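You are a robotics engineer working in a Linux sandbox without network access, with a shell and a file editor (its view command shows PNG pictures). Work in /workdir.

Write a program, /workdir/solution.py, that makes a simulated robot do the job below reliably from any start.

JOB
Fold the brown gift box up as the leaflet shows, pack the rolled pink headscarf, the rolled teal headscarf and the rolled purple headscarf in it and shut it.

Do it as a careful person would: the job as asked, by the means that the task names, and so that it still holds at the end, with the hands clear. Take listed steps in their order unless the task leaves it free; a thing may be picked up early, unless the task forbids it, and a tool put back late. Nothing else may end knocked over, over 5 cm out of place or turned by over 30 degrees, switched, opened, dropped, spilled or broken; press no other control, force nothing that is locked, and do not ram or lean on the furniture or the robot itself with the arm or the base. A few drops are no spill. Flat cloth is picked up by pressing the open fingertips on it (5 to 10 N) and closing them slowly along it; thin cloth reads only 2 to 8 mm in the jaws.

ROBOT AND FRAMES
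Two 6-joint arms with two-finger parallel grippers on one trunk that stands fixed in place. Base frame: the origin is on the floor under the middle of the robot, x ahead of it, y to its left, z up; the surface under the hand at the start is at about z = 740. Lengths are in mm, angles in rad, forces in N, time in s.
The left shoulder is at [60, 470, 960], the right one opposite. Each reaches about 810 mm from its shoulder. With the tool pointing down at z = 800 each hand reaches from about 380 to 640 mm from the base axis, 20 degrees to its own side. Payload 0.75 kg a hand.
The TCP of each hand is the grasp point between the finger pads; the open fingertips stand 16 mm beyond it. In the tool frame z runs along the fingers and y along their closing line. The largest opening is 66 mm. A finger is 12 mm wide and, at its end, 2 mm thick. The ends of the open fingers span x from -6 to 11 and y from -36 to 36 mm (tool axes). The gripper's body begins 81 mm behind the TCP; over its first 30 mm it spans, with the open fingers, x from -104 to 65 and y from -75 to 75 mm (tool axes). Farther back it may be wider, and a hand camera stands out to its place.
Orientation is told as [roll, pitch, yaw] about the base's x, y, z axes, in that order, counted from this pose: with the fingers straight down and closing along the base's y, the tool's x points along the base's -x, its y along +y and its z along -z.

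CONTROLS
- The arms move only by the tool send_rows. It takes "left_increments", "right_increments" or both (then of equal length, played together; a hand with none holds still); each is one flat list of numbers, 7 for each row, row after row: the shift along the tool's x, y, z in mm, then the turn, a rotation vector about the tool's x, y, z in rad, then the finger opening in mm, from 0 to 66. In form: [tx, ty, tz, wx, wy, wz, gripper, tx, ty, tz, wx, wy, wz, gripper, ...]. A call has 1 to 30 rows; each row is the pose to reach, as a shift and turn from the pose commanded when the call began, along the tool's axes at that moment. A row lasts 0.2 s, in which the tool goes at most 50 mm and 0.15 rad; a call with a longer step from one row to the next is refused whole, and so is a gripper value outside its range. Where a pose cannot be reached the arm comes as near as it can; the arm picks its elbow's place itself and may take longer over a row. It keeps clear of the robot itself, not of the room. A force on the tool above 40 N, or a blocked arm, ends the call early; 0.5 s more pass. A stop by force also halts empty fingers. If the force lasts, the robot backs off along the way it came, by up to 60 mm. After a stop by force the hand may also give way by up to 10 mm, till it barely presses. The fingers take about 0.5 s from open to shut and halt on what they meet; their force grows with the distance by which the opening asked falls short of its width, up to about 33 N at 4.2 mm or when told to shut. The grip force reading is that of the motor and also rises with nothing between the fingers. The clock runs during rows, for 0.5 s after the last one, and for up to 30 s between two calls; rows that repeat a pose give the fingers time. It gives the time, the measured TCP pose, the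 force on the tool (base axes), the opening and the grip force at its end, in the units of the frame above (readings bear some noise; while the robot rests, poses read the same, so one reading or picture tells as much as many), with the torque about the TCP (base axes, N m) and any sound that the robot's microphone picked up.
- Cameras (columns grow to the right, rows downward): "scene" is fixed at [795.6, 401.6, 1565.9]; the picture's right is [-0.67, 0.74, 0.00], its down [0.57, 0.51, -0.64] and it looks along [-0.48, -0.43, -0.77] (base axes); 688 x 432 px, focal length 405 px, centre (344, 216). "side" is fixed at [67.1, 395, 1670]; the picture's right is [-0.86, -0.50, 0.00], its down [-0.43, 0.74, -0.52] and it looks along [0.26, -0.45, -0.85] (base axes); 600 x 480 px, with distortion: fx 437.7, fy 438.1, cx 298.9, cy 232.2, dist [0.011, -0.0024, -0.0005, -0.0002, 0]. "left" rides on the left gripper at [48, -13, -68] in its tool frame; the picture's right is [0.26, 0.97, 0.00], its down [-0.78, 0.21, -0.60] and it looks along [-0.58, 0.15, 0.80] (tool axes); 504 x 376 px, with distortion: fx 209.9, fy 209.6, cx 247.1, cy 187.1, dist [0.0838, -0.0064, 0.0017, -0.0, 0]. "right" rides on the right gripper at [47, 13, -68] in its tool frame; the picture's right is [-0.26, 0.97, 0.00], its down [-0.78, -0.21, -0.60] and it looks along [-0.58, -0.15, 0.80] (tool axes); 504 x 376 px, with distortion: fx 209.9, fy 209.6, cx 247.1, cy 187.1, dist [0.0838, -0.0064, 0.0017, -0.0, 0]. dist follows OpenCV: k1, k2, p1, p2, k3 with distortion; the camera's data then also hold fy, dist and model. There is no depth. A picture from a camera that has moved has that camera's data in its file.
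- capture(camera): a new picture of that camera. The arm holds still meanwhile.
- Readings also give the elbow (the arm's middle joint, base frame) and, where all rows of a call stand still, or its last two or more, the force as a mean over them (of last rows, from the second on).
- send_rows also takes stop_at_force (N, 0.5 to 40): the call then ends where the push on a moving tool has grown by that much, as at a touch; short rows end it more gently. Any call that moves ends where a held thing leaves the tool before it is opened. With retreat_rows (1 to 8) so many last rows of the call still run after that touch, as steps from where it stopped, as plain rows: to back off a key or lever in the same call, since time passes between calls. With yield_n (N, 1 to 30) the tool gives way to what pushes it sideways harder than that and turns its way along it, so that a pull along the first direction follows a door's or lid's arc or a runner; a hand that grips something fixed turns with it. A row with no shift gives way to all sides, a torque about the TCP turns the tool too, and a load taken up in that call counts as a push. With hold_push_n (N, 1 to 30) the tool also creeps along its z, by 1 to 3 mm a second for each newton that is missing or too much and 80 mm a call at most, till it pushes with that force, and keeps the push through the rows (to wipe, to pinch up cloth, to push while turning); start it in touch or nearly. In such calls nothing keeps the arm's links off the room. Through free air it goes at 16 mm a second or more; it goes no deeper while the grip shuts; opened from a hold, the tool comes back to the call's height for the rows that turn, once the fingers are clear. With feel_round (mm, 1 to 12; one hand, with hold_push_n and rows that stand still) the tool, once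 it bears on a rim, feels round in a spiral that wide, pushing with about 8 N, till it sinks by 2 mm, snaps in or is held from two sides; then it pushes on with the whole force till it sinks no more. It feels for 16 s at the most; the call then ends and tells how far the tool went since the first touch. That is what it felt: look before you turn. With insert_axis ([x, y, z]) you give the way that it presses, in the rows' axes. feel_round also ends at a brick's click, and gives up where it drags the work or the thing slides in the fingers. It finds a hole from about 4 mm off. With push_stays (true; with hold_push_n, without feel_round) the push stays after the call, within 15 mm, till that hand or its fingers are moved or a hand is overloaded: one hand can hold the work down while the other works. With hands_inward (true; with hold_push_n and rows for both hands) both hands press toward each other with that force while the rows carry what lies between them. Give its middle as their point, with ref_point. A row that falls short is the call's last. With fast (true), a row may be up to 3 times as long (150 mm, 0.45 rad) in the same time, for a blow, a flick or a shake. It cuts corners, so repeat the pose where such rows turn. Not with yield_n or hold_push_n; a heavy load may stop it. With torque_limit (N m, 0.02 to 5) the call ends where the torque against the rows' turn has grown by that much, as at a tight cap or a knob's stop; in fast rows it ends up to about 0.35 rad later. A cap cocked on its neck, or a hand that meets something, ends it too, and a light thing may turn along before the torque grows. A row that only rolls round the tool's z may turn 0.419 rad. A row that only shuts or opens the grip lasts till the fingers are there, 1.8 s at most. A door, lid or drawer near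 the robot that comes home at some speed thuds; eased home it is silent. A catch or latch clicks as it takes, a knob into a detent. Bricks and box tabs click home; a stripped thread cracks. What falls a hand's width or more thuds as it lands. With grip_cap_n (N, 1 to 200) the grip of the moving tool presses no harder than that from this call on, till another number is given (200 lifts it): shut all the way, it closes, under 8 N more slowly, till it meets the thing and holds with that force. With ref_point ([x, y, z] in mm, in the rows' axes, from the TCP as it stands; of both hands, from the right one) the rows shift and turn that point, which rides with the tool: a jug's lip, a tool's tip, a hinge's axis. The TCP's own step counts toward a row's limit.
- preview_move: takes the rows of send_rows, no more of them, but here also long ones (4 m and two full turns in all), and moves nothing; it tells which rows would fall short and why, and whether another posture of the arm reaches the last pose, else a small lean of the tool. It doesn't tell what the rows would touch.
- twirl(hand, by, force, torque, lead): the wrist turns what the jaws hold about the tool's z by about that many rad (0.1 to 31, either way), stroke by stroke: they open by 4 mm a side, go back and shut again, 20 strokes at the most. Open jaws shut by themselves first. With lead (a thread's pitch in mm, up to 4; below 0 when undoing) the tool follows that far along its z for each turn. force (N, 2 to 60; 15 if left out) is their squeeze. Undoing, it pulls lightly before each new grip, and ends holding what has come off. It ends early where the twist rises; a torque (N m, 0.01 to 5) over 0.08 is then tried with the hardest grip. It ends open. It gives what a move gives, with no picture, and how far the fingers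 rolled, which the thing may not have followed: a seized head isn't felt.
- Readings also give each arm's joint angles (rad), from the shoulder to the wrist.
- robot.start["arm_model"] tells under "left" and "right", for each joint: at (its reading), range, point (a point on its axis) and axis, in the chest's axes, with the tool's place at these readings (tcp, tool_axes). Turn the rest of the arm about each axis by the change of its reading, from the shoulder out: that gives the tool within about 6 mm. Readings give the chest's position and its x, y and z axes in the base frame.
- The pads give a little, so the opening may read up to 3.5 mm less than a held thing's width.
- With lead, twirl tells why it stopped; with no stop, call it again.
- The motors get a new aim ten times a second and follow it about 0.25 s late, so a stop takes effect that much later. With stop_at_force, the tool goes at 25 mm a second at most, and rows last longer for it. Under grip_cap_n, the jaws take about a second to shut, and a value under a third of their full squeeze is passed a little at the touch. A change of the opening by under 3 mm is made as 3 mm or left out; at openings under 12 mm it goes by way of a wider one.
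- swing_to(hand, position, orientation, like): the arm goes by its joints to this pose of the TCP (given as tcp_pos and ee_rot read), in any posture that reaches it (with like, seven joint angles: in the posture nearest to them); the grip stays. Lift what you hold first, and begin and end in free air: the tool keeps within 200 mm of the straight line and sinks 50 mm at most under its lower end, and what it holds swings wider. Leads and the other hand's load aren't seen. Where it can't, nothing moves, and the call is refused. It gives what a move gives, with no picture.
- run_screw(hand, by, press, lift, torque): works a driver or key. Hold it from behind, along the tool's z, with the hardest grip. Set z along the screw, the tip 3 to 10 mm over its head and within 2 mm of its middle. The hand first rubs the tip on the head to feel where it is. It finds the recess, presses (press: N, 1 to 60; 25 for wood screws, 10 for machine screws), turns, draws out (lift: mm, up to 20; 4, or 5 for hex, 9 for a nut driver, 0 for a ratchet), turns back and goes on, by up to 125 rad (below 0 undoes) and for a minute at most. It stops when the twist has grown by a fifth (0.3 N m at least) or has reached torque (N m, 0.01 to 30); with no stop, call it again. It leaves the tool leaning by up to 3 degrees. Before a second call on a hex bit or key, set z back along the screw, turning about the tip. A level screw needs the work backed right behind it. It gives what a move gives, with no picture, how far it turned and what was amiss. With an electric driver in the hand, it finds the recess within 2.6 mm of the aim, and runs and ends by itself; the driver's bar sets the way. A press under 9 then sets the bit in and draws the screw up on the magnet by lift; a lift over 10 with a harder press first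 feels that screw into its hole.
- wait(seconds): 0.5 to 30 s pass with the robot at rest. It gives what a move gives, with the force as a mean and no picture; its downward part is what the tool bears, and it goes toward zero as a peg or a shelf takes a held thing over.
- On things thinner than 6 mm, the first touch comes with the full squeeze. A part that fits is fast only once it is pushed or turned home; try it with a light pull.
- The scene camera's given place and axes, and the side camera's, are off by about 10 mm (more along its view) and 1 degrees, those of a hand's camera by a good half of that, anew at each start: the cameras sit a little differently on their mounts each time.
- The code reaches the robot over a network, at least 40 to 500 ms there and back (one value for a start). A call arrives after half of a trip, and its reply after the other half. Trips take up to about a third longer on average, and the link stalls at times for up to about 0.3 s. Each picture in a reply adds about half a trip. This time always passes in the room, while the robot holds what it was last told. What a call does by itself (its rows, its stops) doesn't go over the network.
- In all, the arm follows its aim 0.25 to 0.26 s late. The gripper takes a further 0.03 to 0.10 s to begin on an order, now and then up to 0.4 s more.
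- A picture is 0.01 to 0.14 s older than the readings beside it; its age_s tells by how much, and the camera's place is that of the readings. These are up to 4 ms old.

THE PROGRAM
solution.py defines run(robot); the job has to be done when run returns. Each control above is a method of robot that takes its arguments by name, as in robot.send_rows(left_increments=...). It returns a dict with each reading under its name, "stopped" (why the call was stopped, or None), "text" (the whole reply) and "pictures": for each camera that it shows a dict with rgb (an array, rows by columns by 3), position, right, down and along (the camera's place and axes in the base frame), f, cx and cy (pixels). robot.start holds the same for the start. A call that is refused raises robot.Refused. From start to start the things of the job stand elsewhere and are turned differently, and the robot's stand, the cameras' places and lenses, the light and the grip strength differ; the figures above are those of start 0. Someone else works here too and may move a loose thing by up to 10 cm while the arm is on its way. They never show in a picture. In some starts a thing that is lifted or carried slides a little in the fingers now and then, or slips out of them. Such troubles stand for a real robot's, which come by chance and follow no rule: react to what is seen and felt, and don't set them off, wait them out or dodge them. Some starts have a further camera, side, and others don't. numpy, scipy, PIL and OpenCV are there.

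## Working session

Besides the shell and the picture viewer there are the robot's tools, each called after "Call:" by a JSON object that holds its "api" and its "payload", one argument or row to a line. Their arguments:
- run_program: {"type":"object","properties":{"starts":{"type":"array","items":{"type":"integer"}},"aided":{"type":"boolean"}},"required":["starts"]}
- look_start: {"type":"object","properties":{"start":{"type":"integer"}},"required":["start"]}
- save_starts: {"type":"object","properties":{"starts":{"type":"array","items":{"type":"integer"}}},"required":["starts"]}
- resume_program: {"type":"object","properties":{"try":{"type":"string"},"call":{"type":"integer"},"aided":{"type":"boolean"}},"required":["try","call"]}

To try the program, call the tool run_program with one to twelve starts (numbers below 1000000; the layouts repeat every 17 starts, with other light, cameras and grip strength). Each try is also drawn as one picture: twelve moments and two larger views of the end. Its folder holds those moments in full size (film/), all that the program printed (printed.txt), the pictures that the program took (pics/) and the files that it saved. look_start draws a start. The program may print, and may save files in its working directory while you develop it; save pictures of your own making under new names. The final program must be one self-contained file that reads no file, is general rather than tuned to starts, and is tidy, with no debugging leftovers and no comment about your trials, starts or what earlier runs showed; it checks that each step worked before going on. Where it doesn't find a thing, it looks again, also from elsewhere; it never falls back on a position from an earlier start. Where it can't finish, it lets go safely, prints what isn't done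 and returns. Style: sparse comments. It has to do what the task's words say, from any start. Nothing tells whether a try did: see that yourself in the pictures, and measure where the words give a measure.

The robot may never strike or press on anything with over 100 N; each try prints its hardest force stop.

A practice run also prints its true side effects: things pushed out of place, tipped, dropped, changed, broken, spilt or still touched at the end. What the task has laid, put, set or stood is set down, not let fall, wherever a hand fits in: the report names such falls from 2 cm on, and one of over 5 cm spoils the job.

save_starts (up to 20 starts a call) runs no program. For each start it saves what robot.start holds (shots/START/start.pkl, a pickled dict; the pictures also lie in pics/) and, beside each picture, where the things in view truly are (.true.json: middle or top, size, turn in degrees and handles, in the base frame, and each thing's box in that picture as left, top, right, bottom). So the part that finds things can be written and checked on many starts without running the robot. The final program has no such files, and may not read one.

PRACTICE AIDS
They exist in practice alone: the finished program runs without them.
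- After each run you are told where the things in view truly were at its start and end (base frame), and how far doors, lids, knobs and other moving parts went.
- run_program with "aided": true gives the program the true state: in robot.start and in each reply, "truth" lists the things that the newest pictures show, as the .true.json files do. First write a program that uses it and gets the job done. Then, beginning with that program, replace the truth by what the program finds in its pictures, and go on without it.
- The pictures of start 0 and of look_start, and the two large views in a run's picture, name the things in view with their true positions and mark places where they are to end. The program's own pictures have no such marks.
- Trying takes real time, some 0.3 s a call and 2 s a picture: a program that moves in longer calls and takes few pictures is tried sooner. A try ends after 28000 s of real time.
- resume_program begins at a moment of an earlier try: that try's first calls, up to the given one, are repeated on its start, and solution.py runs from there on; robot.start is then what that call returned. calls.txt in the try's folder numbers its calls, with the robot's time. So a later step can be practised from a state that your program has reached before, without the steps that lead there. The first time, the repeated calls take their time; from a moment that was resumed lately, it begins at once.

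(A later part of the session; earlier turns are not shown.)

```bash
cd /workdir && cat src/50_moves.py
```

```text
# ---------------------------------------------------------------- moving about

def worth(room):
    return min(room, 9 + 0.25 * room)


def card_room(gap):
    return min(12 + gap, 3 + 2 * gap)


class Move:
    def __init__(self, hand, poses, width, cost, how=None):
        self.hand, self.poses, self.width, self.cost, self.how = hand, poses, width, cost, how
        self.shapes, self.room = [], 0.0


class Mover(Rig):
    """Moves the hands round what is on the table."""

    def __init__(self, robot):
        super().__init__(robot)
        self.box, self.leaflet, self.scarves = None, None, {}

    def things(self):
        clouds = [s.points() for s in self.scarves.values() if s] + ([self.box.points()] if self.box else [])
        return np.vstack(clouds + [np.zeros((1, 3))])

    def shape(self, hand):
        return Shape(hand, hand.goal, hand.grip)

    def joints(self, hand, poses):
        path = [hand.solve(*pose) for pose in poses]
        if any(q is None for q in path) or any(np.abs(a - b).max() > 1.2 for a, b in zip(path, path[1:])):
            return None
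        return path

    def follow(self, hand, poses, grip=None, push=None, **options):
        """While this hand pushes, a hand that holds the box down leans the other way."""
        path, other = self.joints(hand, poses), self.other(hand)
        if path is None:
            raise Failed(f"the {hand.name} hand can't reach")
        paths = {hand: list(zip(path, np.broadcast_to(hand.grip if grip is None else grip, len(path))))}
        pushes = {} if push is None else {hand: np.array(push)}
        if pushes and other.holding is not None:
            paths[other], pushes[other] = [(other.goal, other.grip)], other.holding - pushes[hand] * (0.7, 0.7, 0)
        self.play(paths, pushes, **options)

    def slide(self, hand, pose, grip=None, step=25, **options):
        self.follow(hand, between(hand.pose(hand.goal), pose, step), grip, **options)

    def route(self, hand, q, width, carried=None):
        """The clearest of some ways to a posture: straight there, or up, across and down."""
        things, other = self.things(), self.shape(self.other(hand))
        ends = hand.pose(hand.goal), hand.pose(q)

        def gap(q):
            s = Shape(hand, q, width)
            return min(room_gap(s, self.leaflet), s.gap(things), s.gap_to_arm(other), s.fingers[:, 2].min() - TABLE)

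        def way_up(pose, q, height, back):
            top = pose[0] - back * pose[1][:, 2] * (1, 1, 0) + UP * max(height - pose[0][2], 0), pose[1]
            path = [q]
            for step in between(pose, top, 25):
                if (nxt := hand.solve(*step)) is None or np.abs(nxt - path[-1]).max() > 0.5:
                    break
                path.append(nxt)
            return path

        best = None
        first, last = gap(hand.goal), gap(q)
        for height, back, home in [(0, 0, False)] + [(TABLE + h, b, home) for home in (False, True)
                                                     for h in (70, 120, 190, 270) for b in (0, h)]:
            up, down = way_up(ends[0], hand.goal, height, back), way_up(ends[1], q, height, back)
            stops = [up[-1]] + [self.home(hand)] * home + [down[-1]]
            path = up[1:] + [x for a, b in zip(stops, stops[1:]) for x in joint_line(a, b)] + down[-2::-1]
            places = np.array([hand.pose(x)[0] for x in path])
            need = np.minimum(20, np.minimum(first + 0.1 * np.linalg.norm(places - ends[0][0], axis=1),
                                             last + 0.1 * np.linalg.norm(places - ends[1][0], axis=1)) - 2)
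            spare = min(gap(x) - n for x, n in zip(path, need))
            if best is None or spare > best[0]:
                best = spare, path
            if spare >= 0:
                break
        return best

    def go(self, hand, q, grip=None):
        grip = hand.grip if grip is None else grip
        spare, path = self.route(hand, q, max(grip, hand.grip))
        other = self.other(hand)
        if spare < 0 and other.holding is None and np.abs(other.goal - self.home(other)).max() > 0.1:
            self.play({other: [(x, other.grip) for x in self.route(other, self.home(other), other.grip)[1]]})
            spare, path = self.route(hand, q, max(grip, hand.grip))
        if spare < -15:
            raise Failed(f"no free way for the {hand.name} hand")
        self.play({hand: [(x, grip) for x in path]})

    def home(self, hand):
        return hand.solve(vec(290, 370 * hand.side, 990), aim(-UP, (-1, 0, 0)))

    def park(self, *hands):
        for hand in hands:
            self.go(hand, self.home(hand))

    def rate(self, options, avoid):
        """The moves that the arms can make, best first; each gets its room and its cost."""
        rated = []
        for move in options:
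            path = self.joints(move.hand, move.poses)
            if path is not None:
                move.shapes = [Shape(move.hand, q, w) for q, w in zip(path, np.broadcast_to(move.width, len(path)))]
                move.room = min([min(room_gap(s, self.leaflet), card_room(s.gap(avoid))) for s in move.shapes]
                                + [ease(move.hand, q) + 8 for q in path] + [22])
                if move.room > -3:
                    rated.append(move)
        return sorted(rated, key=lambda m: m.cost - worth(m.room))

    @staticmethod
    def pair(works, holds):
        """The best move of one hand together with a hold by the other."""
        best = -99, None, None
        hope = lambda pair: worth(min(m.room for m in pair)) - sum(m.cost for m in pair)
        pairs = sorted((p for p in product(works, holds) if p[0].hand is not p[1].hand), key=hope, reverse=True)
        for work, hold in pairs[:6000]:
            room, cost = min(work.room, hold.room), work.cost + hold.cost
            if worth(room) - cost <= best[0]:
                break
            for shape in work.shapes[::-1]:
                if room > -3 and worth(room) - cost > best[0]:
                    room = min(room, shape.gap_to_arm(hold.shapes[-1]) - 3)
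            if room > -3 and worth(room) - cost > best[0]:
                best = worth(room) - cost, work, hold
        if not best[1]:
            raise Failed("no room for both hands")
        return best

    def holds(self, spots, avoid, hands=None, later=(), width=36, height=CARD):
        """Ways to press both tips on flat card, now and as the box lies later."""
        options, box = [], self.box
        for hand, (cost, spot), lean, way, flip in product(hands or self.hands, spots, (20, 35, 48), (-60, -30, 0, 30), (1, -1)):
            back = rot_z(hand.side * rad(90 - way))[:, 0]
            R = aim(-UP * np.cos(rad(lean)) - back * np.sin(rad(lean)), back * flip)
            poses = [touch_pose(b.at(*spot, height), rot_z(b.yaw - box.yaw) @ R) for b in (box, *later)]
            options.append(Move(hand, [raised(poses[0], 25)] + poses, width, cost + lean / 12 + abs(way) / 40, (spot, R)))
        return self.rate(options, avoid)

    def make_room(self, move):
        other = self.other(move.hand)
        if other.holding is None and min(s.gap_to_arm(self.shape(other)) for s in move.shapes) < 30:
            self.park(other)

    def hold(self, move, force):
        hand = move.hand
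        self.make_room(move)
        self.go(hand, hand.solve(*move.poses[0]), move.width)
        self.slide(hand, raised(move.poses[1], 1), step=8)
        hand.holding = self.press(hand, -UP * force)
        hand.anchor = hand.tip()
        return hand.holding

    def drag(self, target, avoid):
        """Slides the box over the table under both hands."""
        box = self.box
        shift, swing = vec(target.x - box.x, target.y - box.y), target.yaw - box.yaw
        along = lambda t: Box(box.x + shift[0] * t, box.y + shift[1] * t, box.yaw + swing * t, box.angles)
        later = along(0.5), target
        right = self.holds([(abs(x) / 20, (x, y)) for x in (-35, 0, 35) for y in (-15, 15)], avoid, [self.right], later)
        left = self.holds([(abs(x) / 20, (x, y)) for x in (-35, 0, 35) for y in (160, 195)], avoid, [self.left], later)
        _, *moves = self.pair(right, left)
        push = {m.hand: self.hold(m, 9) for m in moves}
        steps = [along(t) for t in np.linspace(0, 1, int(max(np.linalg.norm(shift), 250 * abs(swing)) / 7) + 3)]
        paths = {}
        for m in moves:
            spot, R = m.how
            poses = [touch_pose(b.at(*spot, CARD), rot_z(b.yaw - box.yaw) @ R) for b in steps]
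            paths[m.hand] = [(q, m.width) for q in self.joints(m.hand, poses)]
        for i in range(0, len(steps) + 12, 6):
            self.play({h: path[i:i + 6] or path[-1:] for h, path in paths.items()}, push)
            for h in paths:
                lag = h.pose(h.goal)[0] - h.pose()[0]
                push[h] = push[h] + vec(*np.clip(0.25 * lag[:2], -2, 2), 0.5 * (h.force[2] - 9))
        for m in moves:
            self.unload(m.hand)
        for m in moves:
            self.lift(m.hand)
        self.box = target

    def drive(self, hand, poses, grip=None, chunk=1, limit=30):
        """Follows poses on the box against a spring: what the arm trails by is added to its aim as it goes."""
        other, grips = self.other(hand), np.broadcast_to(hand.grip if grip is None else grip, len(poses))
        for end in [*range(chunk, len(poses), chunk), len(poses)]:
            part = slice((end - 1) // chunk * chunk, end)
            for _ in range(3 if chunk == 1 or end == len(poses) else 1):
                path = self.joints(hand, [(p + other.drift(), R) for p, R in poses[part]])
                if path is None:
                    return False
                paths, push = {hand: list(zip(path, grips[part]))}, {}
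                if other.holding is not None:
                    paths[other], push[other] = [(other.goal, other.grip)], other.holding + hand.force * (0.6, 0.6, 0)
                self.play(paths, push)
                if np.linalg.norm(hand.force) > limit:
                    return False
                miss, part = self.miss(hand), slice(end - 1, end)
                hand.load = hand.load + 0.7 * (hand.goal - hand.q) * np.clip(miss - 1.5, 0, 12) / (miss + 1e-6)
                if miss < 4:
                    break
        return True

    def unload(self, hand):
        hand.goal, hand.load, hand.holding = hand.q.copy(), np.zeros(6), None

    def press(self, hand, force):
        """Leans the tips on what they touch; returns the push that the joints are told."""
        push = force * 0.8
        for _ in range(3):
            self.play({hand: [(hand.goal, hand.grip)] * 2}, {hand: push})
            lack = force + hand.force
            if np.linalg.norm(lack) < 0.2 * np.linalg.norm(force) + 1:
                break
            push = push + 0.7 * lack
        return push

    def lift(self, hand, by=25, grip=None):
        self.unload(hand)
        self.play({hand: [(hand.goal, hand.grip)]}, {hand: np.zeros(3)})
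        self.slide(hand, raised(hand.pose(), by), grip, step=10)
```

```bash
cd /workdir && cat src/60_fold.py src/70_lid.py
```

```text
# ---------------------------------------------------------------- folding

class Crease:
    """A crease whose inner panel lies on the table, seen in section: u outward from it, z up from the table."""

    def __init__(self, box, name):
        _, point, out, outline = PANELS[name]
        outline = PANELS[{"top": "inner", "back": "lid"}.get(name, name)][3]
        self.out, self.along = box.way(*out, 0), box.way(out[1], -out[0], 0)
        reach = (np.array(outline) - point) @ out
        self.width = reach.max()
        rim = np.array(outline)[reach > self.width - 0.1] @ (out[1], -out[0])
        self.middle = box.at(*point, 0) + self.along * (rim.max() + rim.min()) / 2
        self.half = (rim.max() - rim.min()) / 2

    def at(self, u, z, spot):
        return self.middle + self.out * u + UP * z + self.along * spot

    def on_panel(self, angle, r, off=0.0):
        """A point r from the crease and off behind the panel's outer face."""
        c, s = np.cos(rad(angle)), np.sin(rad(angle))
        return r * c + (CARD / 2 + off) * s, CARD / 2 + r * s - (CARD / 2 + off) * c

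    def axes(self, roll, lean, flip):
        """Jaws across the crease; the wrist lies outward by roll and along the crease by lean."""
        back = np.cos(rad(lean)) * (np.cos(rad(roll)) * UP + np.sin(rad(roll)) * self.out) + np.sin(rad(lean)) * self.along
        across = np.cos(rad(roll)) * self.out - np.sin(rad(roll)) * UP
        return aim(-back, np.cross(across * flip, -back))


def family(name):
    return [name] + [n for child, panel in PANELS.items() if panel[0] == name for n in family(child)]


class Folder(Mover):
    def standing(self, but=(), box=None):
        """Points on the scarves and on the card that is off the table."""
        points = (box or self.box).points([n for n in PANELS if n not in but])
        return np.vstack([points[points[:, 2] > TABLE + 9]] + [s.points() for s in self.scarves.values() if s])

    def poke(self, hand, name, top, spot, lean, flip, width, shove=13):
        """The outer finger's pad slides along the table into a flat panel's edge and takes it up by friction."""
        crease = Crease(self.box, name)
        R = crease.axes(np.degrees(4.5 / width), lean, flip)
        pose = lambda u, z: touch_pose(crease.at(u, z, spot), R, flip, width)
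        force = lambda u, z: crease.out * u + UP * z
        rim, angles = crease.width, np.linspace(0, top, 9)
        self.go(hand, hand.solve(*pose(rim + 7, 25)), width)
        self.slide(hand, pose(rim + 6, 4), step=8)
        self.settle(hand, within=1.5)
        self.follow(hand, [pose(rim + u, 0.3) for u in (6, 6, 6, 3, 0, 0, 0, 0)],
                    push=[force(u, z) for u, z in ((0, -2), (0, -4), (0, -4), (-2, -4), (-4, -4), (-7, -4), (1 - shove, -3), (-shove, -3))])
        self.follow(hand, [pose(*crease.on_panel(a, rim, -0.5)) for a in angles],
                    push=[force(*rot_z(rad(a))[:2, :2] @ (-shove, 1 + min(a, 15) * 16 / rim)) for a in angles])
        self.debug("poked", hand, crease)
        self.unload(hand)
        u, z = crease.on_panel(top, rim)
        self.follow(hand, [pose(u + 6, z + 8)] * 2 + [pose(rim + 10, z + 8)], push=np.zeros(3))

    @staticmethod
    def sweep_poses(crease, spot, lean, flip, width, roll, end, rest, top, count):
        """The outer finger comes down beside the raised edge, takes it up and goes on round the crease."""
        edge = lambda angle: vec(*crease.on_panel(angle, crease.width))
        under = np.clip(edge(rest)[1] - 4.5, 2, 10)
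        face = under * vec(np.tan(rad(roll + 5)), 1)
        tips = [(edge(rest) - face + (11, 30), 0), (edge(rest) - face + (9, 0), 0)]
        for angle in np.linspace(rest, top, count):
            t = np.clip((angle - 40) / 45, 0, 1)
            tip = (1 - t) * (edge(angle) - face - (4, 0)) + t * vec(*crease.on_panel(angle, crease.width - 10))
            tips.append((tip, np.clip((angle - 50) / 70, 0, 1)))
        widths = [width + t * (28 - width) for _, t in tips]
        return [touch_pose(crease.at(*tip, spot), crease.axes(roll + t * (end - roll), lean, flip), flip, w)
                for (tip, t), w in zip(tips, widths)], widths

    def rest(self, name):
        return self.box.angles[name] + self.box.angles.get({"top": "inner", "back": "lid"}.get(name), 0)

    def plan_sweep(self, name, top):
        crease, options = Crease(self.box, name), []
        for hand, flip, lean, spot, (width, roll), end in product(
                self.hands, (1, -1), (0, 15, -15, 28, -28, 38, -38), (0, 0.6, -0.6), ((40, 20), (66, 20), (66, 12), (66, 6)), (12, 40)):
            how = spot * min(crease.half, 30 if name == "top" else 99), lean, flip, width, roll, end
            poses, widths = self.sweep_poses(crease, *how, self.rest(name), top, 4)
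            poses = [touch_pose(crease.at(crease.width, 0, how[0]), crease.axes(5, lean, flip), flip, width)] + poses
            options.append(Move(hand, poses, [width] + widths, abs(lean) / 6 + 2 * abs(spot) - roll / 6, how))
        works = self.rate(options, self.standing(family(name)))
        swept = np.vstack([self.standing(box=self.box.copy(**{name: a})) for a in (90, min(top, 160))])
        if name == "top":
            spots = [(abs(x) / 15, (x, -92)) for x in (-15, 0, 15)]
        elif PANELS[name][0] == "base":
            spots = [(abs(y) / 25, (x, y)) for x in (-25, 25) for y in (-45, -20, 20, 45)]
        else:
            spots = [((200 - y) / 25 if name == "flap" else abs(y - 190) / 25, (x, y)) for x in (-45, 0, 45) for y in (150, 180, 220)]
        return self.pair(works, self.holds(spots, swept, width=14 if name == "top" else 36))

    def sweep(self, name, top):
        score, work, hold = self.plan_sweep(name, top)
        hand = work.hand
        self.hold(hold, 24)
        self.debug(f"sweep {name} {hand.name} {np.round(work.how)} {score:.0f}", hold.hand)
        for _ in range(3):
            if self.rest(name) < 8.5:
                self.poke(hand, name, 40, *work.how[:4])
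                self.locate()
                hold.hand.anchor = hold.hand.tip()
        crease = Crease(self.box, name)
        poses, widths = self.sweep_poses(crease, *work.how, self.rest(name), top, int(top / 9))
        self.go(hand, hand.solve(*poses[0]), widths[0])
        self.slide(hand, poses[1], step=8)
        self.settle(hand, within=1.5)
        self.follow(hand, between(poses[1], poses[2], 5))
        self.drive(hand, poses[3:], widths[3:], chunk=3, limit=26)
        self.debug("top", hand, crease)
        self.unload(hand)
        back = poses[:1:-1]
        self.follow(hand, back[:len(back) * 2 // 3])
        self.lift(hand, 45)
        self.lift(hold.hand, 25)

    def forks(self, name, spots, avoid):
        """Holds with the jaws astride a wall and the inner tip on the base."""
        crease, options = Crease(self.box, name), []
        top = crease.on_panel(self.box.angles[name], crease.width)[0] - CARD / 2
        for hand, flip, lean, (cost, spot) in product(self.hands, (1, -1), (12, -12, 22, -22, 32, -32, 44, -44), spots):
            R = crease.axes(-4, lean, flip)
            tips = [(top, 80), (top, 38), (0, CARD)]
            poses = [touch_pose(crease.at(u, z, spot - np.tan(rad(lean)) * (CARD - z) * 0.5), R) for u, z in tips]
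            options.append(Move(hand, poses, 40, cost + abs(lean) / 12))
        return self.rate(options, avoid)

    def fork(self, move, force=20):
        hand = move.hand
        self.make_room(move)
        self.go(hand, hand.solve(*move.poses[0]), 44)
        down = between(*move.poses[:2], 12) + between(move.poses[1], raised(move.poses[2], 5), 6)
        self.follow(hand, down, np.interp(np.arange(len(down)), [0, len(down) - 5, len(down) - 1], [44, 44, 16]))
        self.follow(hand, [raised(move.poses[2], 1)] * 2, 7)
        hand.holding = self.press(hand, -UP * force)
        hand.anchor = hand.tip()

    def unfork(self, move):
        self.unload(move.hand)
        self.follow(move.hand, [move.hand.pose()] * 2, 20, np.zeros(3))
        self.follow(move.hand, between(move.poses[2], move.poses[1], 8) + move.poses[:1], 44)

    def ear_poses(self, name, R, angles):
        side, (_, y), (_, out), outline = PANELS[name]
        touches = []
        for angle in angles:
            box = self.box.copy(**{name: angle, side: 87})
            F, t = box.frames()[name]
            touches.append(backed(touch_pose(F @ vec(np.sign(outline[0][0]) * 126, y + out * 34, 0) + t, R), box, name))
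        return zip(*touches)

    def plan_ear(self, name, top):
        options, side, first = [], PANELS[name][0], self.box.angles[name] - 22
        for hand, lean, way, yaw in product(self.hands, (0, 15, 28, 42), (-45, -20, 0, 20, 45), range(0, 360, 90)):
            if lean or not way:
                back = rot_z(hand.side * rad(90 - way))[:, 0]
                R = aim(-UP * np.cos(rad(lean)) - back * np.sin(rad(lean)), rot_z(rad(yaw) + self.box.yaw)[:, 0])
                poses, depths = self.ear_poses(name, R, np.linspace(first, top, 4))
                options.append(Move(hand, [raised(poses[0], 30), *poses], 0, max(depths) / 4 + lean / 20, R))
        avoid = self.standing([side, name])
        works = self.rate(options, avoid)
        away = np.sign(Crease(self.box, side).along @ self.box.way(0, -PANELS[name][1][1], 0))
        return self.pair(works, self.forks(side, [(0, 5 * away), (2, 20 * away), (2, -10 * away)], avoid))

    def ear(self, name, top):
        score, work, hold = self.plan_ear(name, top)
        first = self.box.angles[name] - 22
        hand, (poses, _) = work.hand, self.ear_poses(name, work.how, np.linspace(first, top, 17))
        self.fork(hold)
        self.debug(f"ear {name} {hand.name} {score:.0f}", hold.hand)
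        self.go(hand, hand.solve(*work.poses[0]), 0)
        self.slide(hand, poses[0], step=10)
        self.settle(hand, within=2)
        self.follow(hand, poses[:8])
        self.drive(hand, poses[8:], chunk=3, limit=14)
        self.debug(f"top {work.how[:, 2]} {work.cost:.1f}", hand)
        self.unload(hand)
        self.follow(hand, poses[:6:-1])
        self.lift(hand, 40)
        self.unfork(hold)

    def raise_poses(self, spot, lean, flip, count):
        """The outer finger slides in under the front wall and stands it up."""
        crease, rest = Crease(self.box, "front"), self.box.angles["front"]
        start = vec(*crease.on_panel(rest, 38, 4))
        start[1] = max(start[1], 4)
        tips = [start + (50, 42), start + (12, 0), start] + [crease.on_panel(a, 37) for a in np.linspace(rest + 5, 89, count)]
        return [touch_pose(crease.at(*tip, spot), crease.axes(48, lean, flip), flip, 66) for tip in tips]

    def roll_poses(self, spot, lean, flip, angles):
        """With the outer finger on the front wall, the inner one takes the inner wall over and down."""
        crease, poses, widths = Crease(self.box, "front"), [], []
        for rolled in angles:
            F, t = self.box.copy(front=89, top=min(rolled, 90), inner=max(rolled - 90, 0)).frames()["inner"]
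            point = F @ vec(0, -126.3 - 33, 0) + t - crease.middle
            tip = vec(point @ crease.out, point[2])
            u, z = crease.on_panel(89, 36) - tip
            roll = np.clip(np.degrees(np.arctan2(-z, u)), -8, 50)
            widths.append(u / np.cos(rad(roll)) + 0.06 * (roll < -7) * (50 - tip[1]))
            poses.append(touch_pose(crease.at(*tip, spot), crease.axes(roll, lean, flip), -flip, widths[-1]))
        return poses, widths

    def pry(self, hand, spot, lean, flip):
        """The outer fingertip wedges the front wall up at the creased wall top."""
        crease = Crease(self.box, "front")
        pose = lambda u, z: touch_pose(crease.at(u, z, spot), crease.axes(45, lean, flip), flip, 66)
        force = lambda u, z: crease.out * u + UP * z
        self.go(hand, hand.solve(*pose(98, 46)), 66)
        self.slide(hand, pose(56, 5), step=10)
        self.settle(hand, within=1.5)
        self.follow(hand, [pose(u, 1.5) for u in (56, 56, 53, 50, 50, 50)], push=[force(u, -2) for u in (0, 0, -2, -5, -9, -10)])
        angles = np.linspace(0, 45, 9)
        arc = [pose(*crease.on_panel(a, 50, -1.5)) for a in angles]
        self.follow(hand, arc, push=[force(*rot_z(rad(a))[:2, :2] @ (-10, min(7, a / 2))) for a in angles])
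        self.debug("pried", hand, crease)
        self.unload(hand)
        self.follow(hand, [arc[5], pose(52, 20), pose(60, 20)], push=np.zeros(3))

    def plan_roll(self):
        options = []
        for flip, lean, spot in product((1, -1), (0, 12, -12), (0, 20, -20)):
            poses, widths = self.roll_poses(spot, lean, flip, (60, 100, 140, 180))
            poses = self.raise_poses(spot, lean, flip, 2) + poses
            options.append(Move(self.right, poses, [66] * 5 + widths, abs(lean) / 6 + abs(spot) / 10, (spot, lean, flip)))
        standing = self.standing(family("front"))
        holds = self.holds([((45 - y) / 15, (0, y)) for y in (25, 45)], standing, [self.left])
        return self.pair(self.rate(options, standing), holds)

    def roll(self):
        score, work, hold = self.plan_roll()
        hand = work.hand
        self.hold(hold, 26)
        for _ in range(3):
            if self.box.angles["front"] < 15:
                self.pry(hand, *work.how)
                self.locate()
                hold.hand.anchor = hold.hand.tip()
        crease = Crease(self.box, "front")
        poses = self.raise_poses(*work.how, 9)
        if np.linalg.norm(hand.pose()[0] - poses[1][0]) > 60:
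            self.go(hand, hand.solve(*poses[0]), 66)
        self.slide(hand, poses[1], step=8)
        self.settle(hand, within=1.5)
        self.slide(hand, poses[2], step=5)
        self.debug(f"roll {np.round(work.how)} {score:.0f}", hand, crease)
        self.drive(hand, poses[3:])
        self.debug("up", hand, crease, ("scene", "right"))
        for angles in ((48, 54, 60, 66), (72, 78, 84, 90), (80, 70, 60), (70, 78, 86, 92), (98, 105, 112), (120, 128, 136), (143, 150)):
            ok = self.drive(hand, *self.roll_poses(*work.how, angles))
            self.debug(f"{angles[-1]} {ok}", hand, crease, ("scene", "right"))
        spot, lean, flip = work.how
        pose = lambda u, z, roll, w: touch_pose(crease.at(u, z, spot), crease.axes(roll, lean, flip), -flip, w)
        for u, z, roll, w, grip, pull in ((-23, 17, -10, 28, 27, 0), (-25, 11, -12, 32, 30, 0), (-26, 5, -14, 35, 32, 0), (-22, 5, -14, 31, 0, 0.1), (-20, 5, -12, 28, 0, 8)):
            if grip:
                self.drive(hand, [pose(u, z, roll, w)] * 2, grip)
            else:
                hand.load = hand.load * 0
                self.follow(hand, [pose(u, z, roll, w)] * 4, grip, push=crease.out * pull)
            self.debug(f"{u} {z} " + self.heard, hand, crease, ("scene", "right"))
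        for roll, down, cap in ((-8, 0.1, 200), (-8, 12, 200), (-14, 20, 200), (-14, 15, 12), (-14, 10, 6)):
            self.follow(hand, [pose(-8, 5, roll, 10)] * 4, 0, push=-UP * down, grip_cap_n=cap)
            self.debug(f"down {down} {cap} " + self.heard, hand, crease, ("scene", "right"))
        self.unload(hand)
        self.follow(hand, [hand.pose()] * 3, 66, grip_cap_n=200)
        self.debug("opened", hand, crease, ("scene", "right"))
        self.lift(hand, 70)
        self.lift(hold.hand, 25)


# ---------------------------------------------------------------- the lid

def on_card(box, name, x, y, R, finger=0, width=0.0):
    """The pose in which a fingertip touches a panel's outer face."""
    F, t = box.frames()[name]
    return backed(touch_pose(F @ vec(x, y, 0) + t, R, finger, width), box, name, width)[0]


class Closer(Folder):
    def swung(self, angle):
        """The box with its lid turned by so much from flat: the back wall goes first."""
        back = min(max(0.6 * angle, angle - 9), 90)
        return self.box.copy(back=back, lid=angle - back)

    def lid_poses(self, lean, flip, angles):
        """One finger pushes the lid over; at the last the other one backs the back wall."""
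        crease, poses = Crease(self.box, "back"), []
        widths = np.interp(angles, (100, 120, 148, 155), (6, 66, 66, 52.5))
        for angle, width in zip(angles, widths):
            R = crease.axes(np.interp(angle, (30, 100, 140, 155, 180), (55, 48, 35, 33, 9)), lean, flip)
            reach = np.interp(angle, (50, 95, 125, 140), (124, 110, 62, 48))
            poses.append(on_card(self.swung(angle), "lid", 0, 119.5 + reach, R, -flip, width))
        return poses, widths

    def lid_moves(self, angles):
        return [Move(self.left, *self.lid_poses(*how, angles), abs(how[0]) / 4, how) for how in product((0, 10, -10, -20), (1, -1))]

    def wing_poses(self, R, angles):
        poses = []
        for angle in angles:
            F, t = self.swung(angle).frames()["wing-"]
            turned = turn(self.box.way(rad(angle) * 0.45, 0, 0)) @ R
            poses.append((F @ vec(-92 - 25, 210, CARD) + t - turned @ vec(TIP_X, 0, TIP_Z), turned))
        return poses

    def hoist(self, R):
        """Takes the lid up by its near wing, so far that fingers fit under it afterwards."""
        hand, poses = self.left, self.wing_poses(R, np.arange(0, 57, 4))
        self.go(hand, hand.solve(*raised(poses[0], 40)), 30)
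        self.slide(hand, poses[0], step=8)
        self.settle(hand, within=1.5)
        self.follow(hand, poses[:1] * 4, 1)
        self.debug("gripped", hand)
        self.drive(hand, poses, chunk=5, limit=14)
        self.debug("hoisted", hand, None, ("scene",))
        self.unload(hand)
        self.follow(hand, poses[:6:-1])
        self.follow(hand, poses[7:8] * 3, 30)
        self.lift(hand, 50)

    def push_lid(self, how, top):
        hand, rest = self.left, self.box.angles["back"] + self.box.angles["lid"]
        poses, widths = self.lid_poses(*how, np.linspace(rest - 3, top, int((top - rest) / 5) + 2))
        start = poses[0][0] + self.box.way(0, 28, 0), poses[0][1]
        self.go(hand, hand.solve(*start), widths[0])
        self.slide(hand, poses[0], step=8)
        self.drive(hand, poses, widths, chunk=4, limit=18)
        return poses

    def plan_back(self):
        swept = np.vstack([self.standing(box=self.swung(a)) for a in (0, 50, 80, 100)])
        holds = self.holds([((30 - y) / 15, (x, y)) for x in (0, 30) for y in (-10, 10, 30)], swept, [self.right])
        grips = []
        for lean, flip in product((10, 20, 28), (1, -1)):
            R = self.box.R @ aim((0, -np.sin(rad(lean)), -np.cos(rad(lean))), (0, flip, 0))
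            grips.append(Move(self.left, self.wing_poses(R, (0, 30, 56)), 30, abs(lean - 20) / 5, R))
        score, grip, hold = self.pair(self.rate(grips, self.standing(family("back"))), holds)
        other, work, _ = self.pair(self.rate(self.lid_moves((20, 50, 100)), self.standing(family("back"))), [hold])
        return min(score, other), grip, work, hold

    def raise_back(self):
        score, grip, work, hold = self.plan_back()
        self.hold(hold, 16)
        self.debug(f"back {score:.0f} {grip.how[:, 2]} {work.how} {hold.how[0]} {hold.how[1][:, 2]}", hold.hand)
        for _ in range(3):
            if self.box.angles["back"] + self.box.angles["lid"] < 12:
                self.hoist(grip.how)
                self.locate()
                hold.hand.anchor = hold.hand.tip()
        if self.box.angles["back"] + self.box.angles["lid"] < 12:
            raise Failed("the lid stays flat")
        poses = self.push_lid(work.how, 101)
        self.debug("up", self.left, None, ("scene",))
        self.unload(self.left)
        self.follow(self.left, [pose for pose, a in zip(poses[::-1], range(12))])
        self.slide(self.left, (self.left.pose()[0] + self.box.way(0, 35, 0), self.left.pose()[1]), step=10)
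        self.lift(hold.hand, 25)

    def plan_close(self):
        swept = np.vstack([self.standing(family("front"), self.swung(a)) for a in (100, 125, 140)])
        works = self.rate(self.lid_moves((45, 90, 130, 155, 168)), self.standing(family("back") + family("front")))
        holds = self.holds([(0, (0, -68.5))], swept, [self.right], width=0, height=52)
        return self.pair(works, [m for m in holds if m.how[1][2, 2] > -0.7])

    def close(self):
        left, right = self.hands
        score, work, hold = self.plan_close()
        R = hold.how[1]
        self.hold(hold, 20)
        self.debug(f"close {score:.0f} {work.how} {R[:, 2]}", right)
        self.push_lid(work.how, 100)
        self.debug("100", left, None, ("scene",))
        for angles in ((105, 110, 115, 120), (125, 130, 135, 140)):
            self.drive(left, *self.lid_poses(*work.how, angles), chunk=4, limit=12)
            self.debug(f"{angles[-1]}", left, None, ("scene", "right"))
        shift = right.drift()
        self.box.x, self.box.y = self.box.x + shift[0], self.box.y + shift[1]
        rest = self.box.angles["flap"]
        flap = lambda lid, angle: on_card(self.swung(lid).copy(flap=angle), "flap", 0, 252.7 + 24, R)
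        self.lift(right, 8)
        self.slide(right, (right.pose()[0] + self.box.way(0, -45, 35), R), step=10)
        self.drive(left, *self.lid_poses(*work.how, (145, 148, 151, 155)), chunk=4, limit=12)
        self.debug("155", left, None, ("scene", "right"))
        self.slide(right, (flap(155, rest)[0] + self.box.way(0, -25, 15), R), step=10)
        self.slide(right, flap(155, rest), step=6)
        for lid, angle in [(155, a) for a in np.linspace(rest + 10, 102, 5)] + [(158, 102), (161, 102), (164, 102), (167, 100)]:
            goals = {left: self.lid_poses(*work.how, (lid,))[0][0], right: flap(lid, angle)}
            force = self.box.way(0, 6 * (angle - rest) / (102 - rest), 0)
            for _ in range(3):
                self.play({h: [(h.solve(*pose), h.grip)] for h, pose in goals.items()}, {left: -force, right: force})
                for h in self.hands:
                    miss = self.miss(h)
                    h.load = h.load + 0.6 * (h.goal - h.q) * np.clip(miss - 1.5, 0, 10) / (miss + 1e-6)
                if max(map(self.miss, self.hands)) < 3 or max(np.linalg.norm(h.force) for h in self.hands) > 14:
                    break
            self.debug(f"{lid} {angle:.0f} m{self.miss(left):.1f} {self.miss(right):.1f} L{left.force}", right, None, ("scene", "right"))
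        self.unload(right)
        self.unload(left)
        self.play({h: [(h.goal, h.grip)] for h in self.hands}, {left: -UP * 4, right: np.zeros(3)})
        self.slide(right, (right.pose()[0] + self.box.way(0, -30, 15), R), step=8)
        self.debug("off", left, None, ("scene", "right"))
        pose = on_card(self.swung(167), "lid", 0, 240, R)
        self.slide(right, raised(pose, 15), step=10)
        self.drive(right, [on_card(self.swung(a), "lid", 0, 240, R) for a in (167, 171, 175, 178, 180)], chunk=2)
        right.load = right.load * 0
        self.press(right, -UP * 12)
        self.debug("pressed" + self.heard, right, None, ("scene", "right"))
        self.unload(left)
        self.slide(left, (left.pose()[0] + self.box.way(0, 20, 50), left.pose()[1]), step=8)
        self.debug("left off" + self.heard, right, None, ("scene", "right"))
        self.lift(right, 60)
        self.debug("free", left, None, ("scene", "right"))
```

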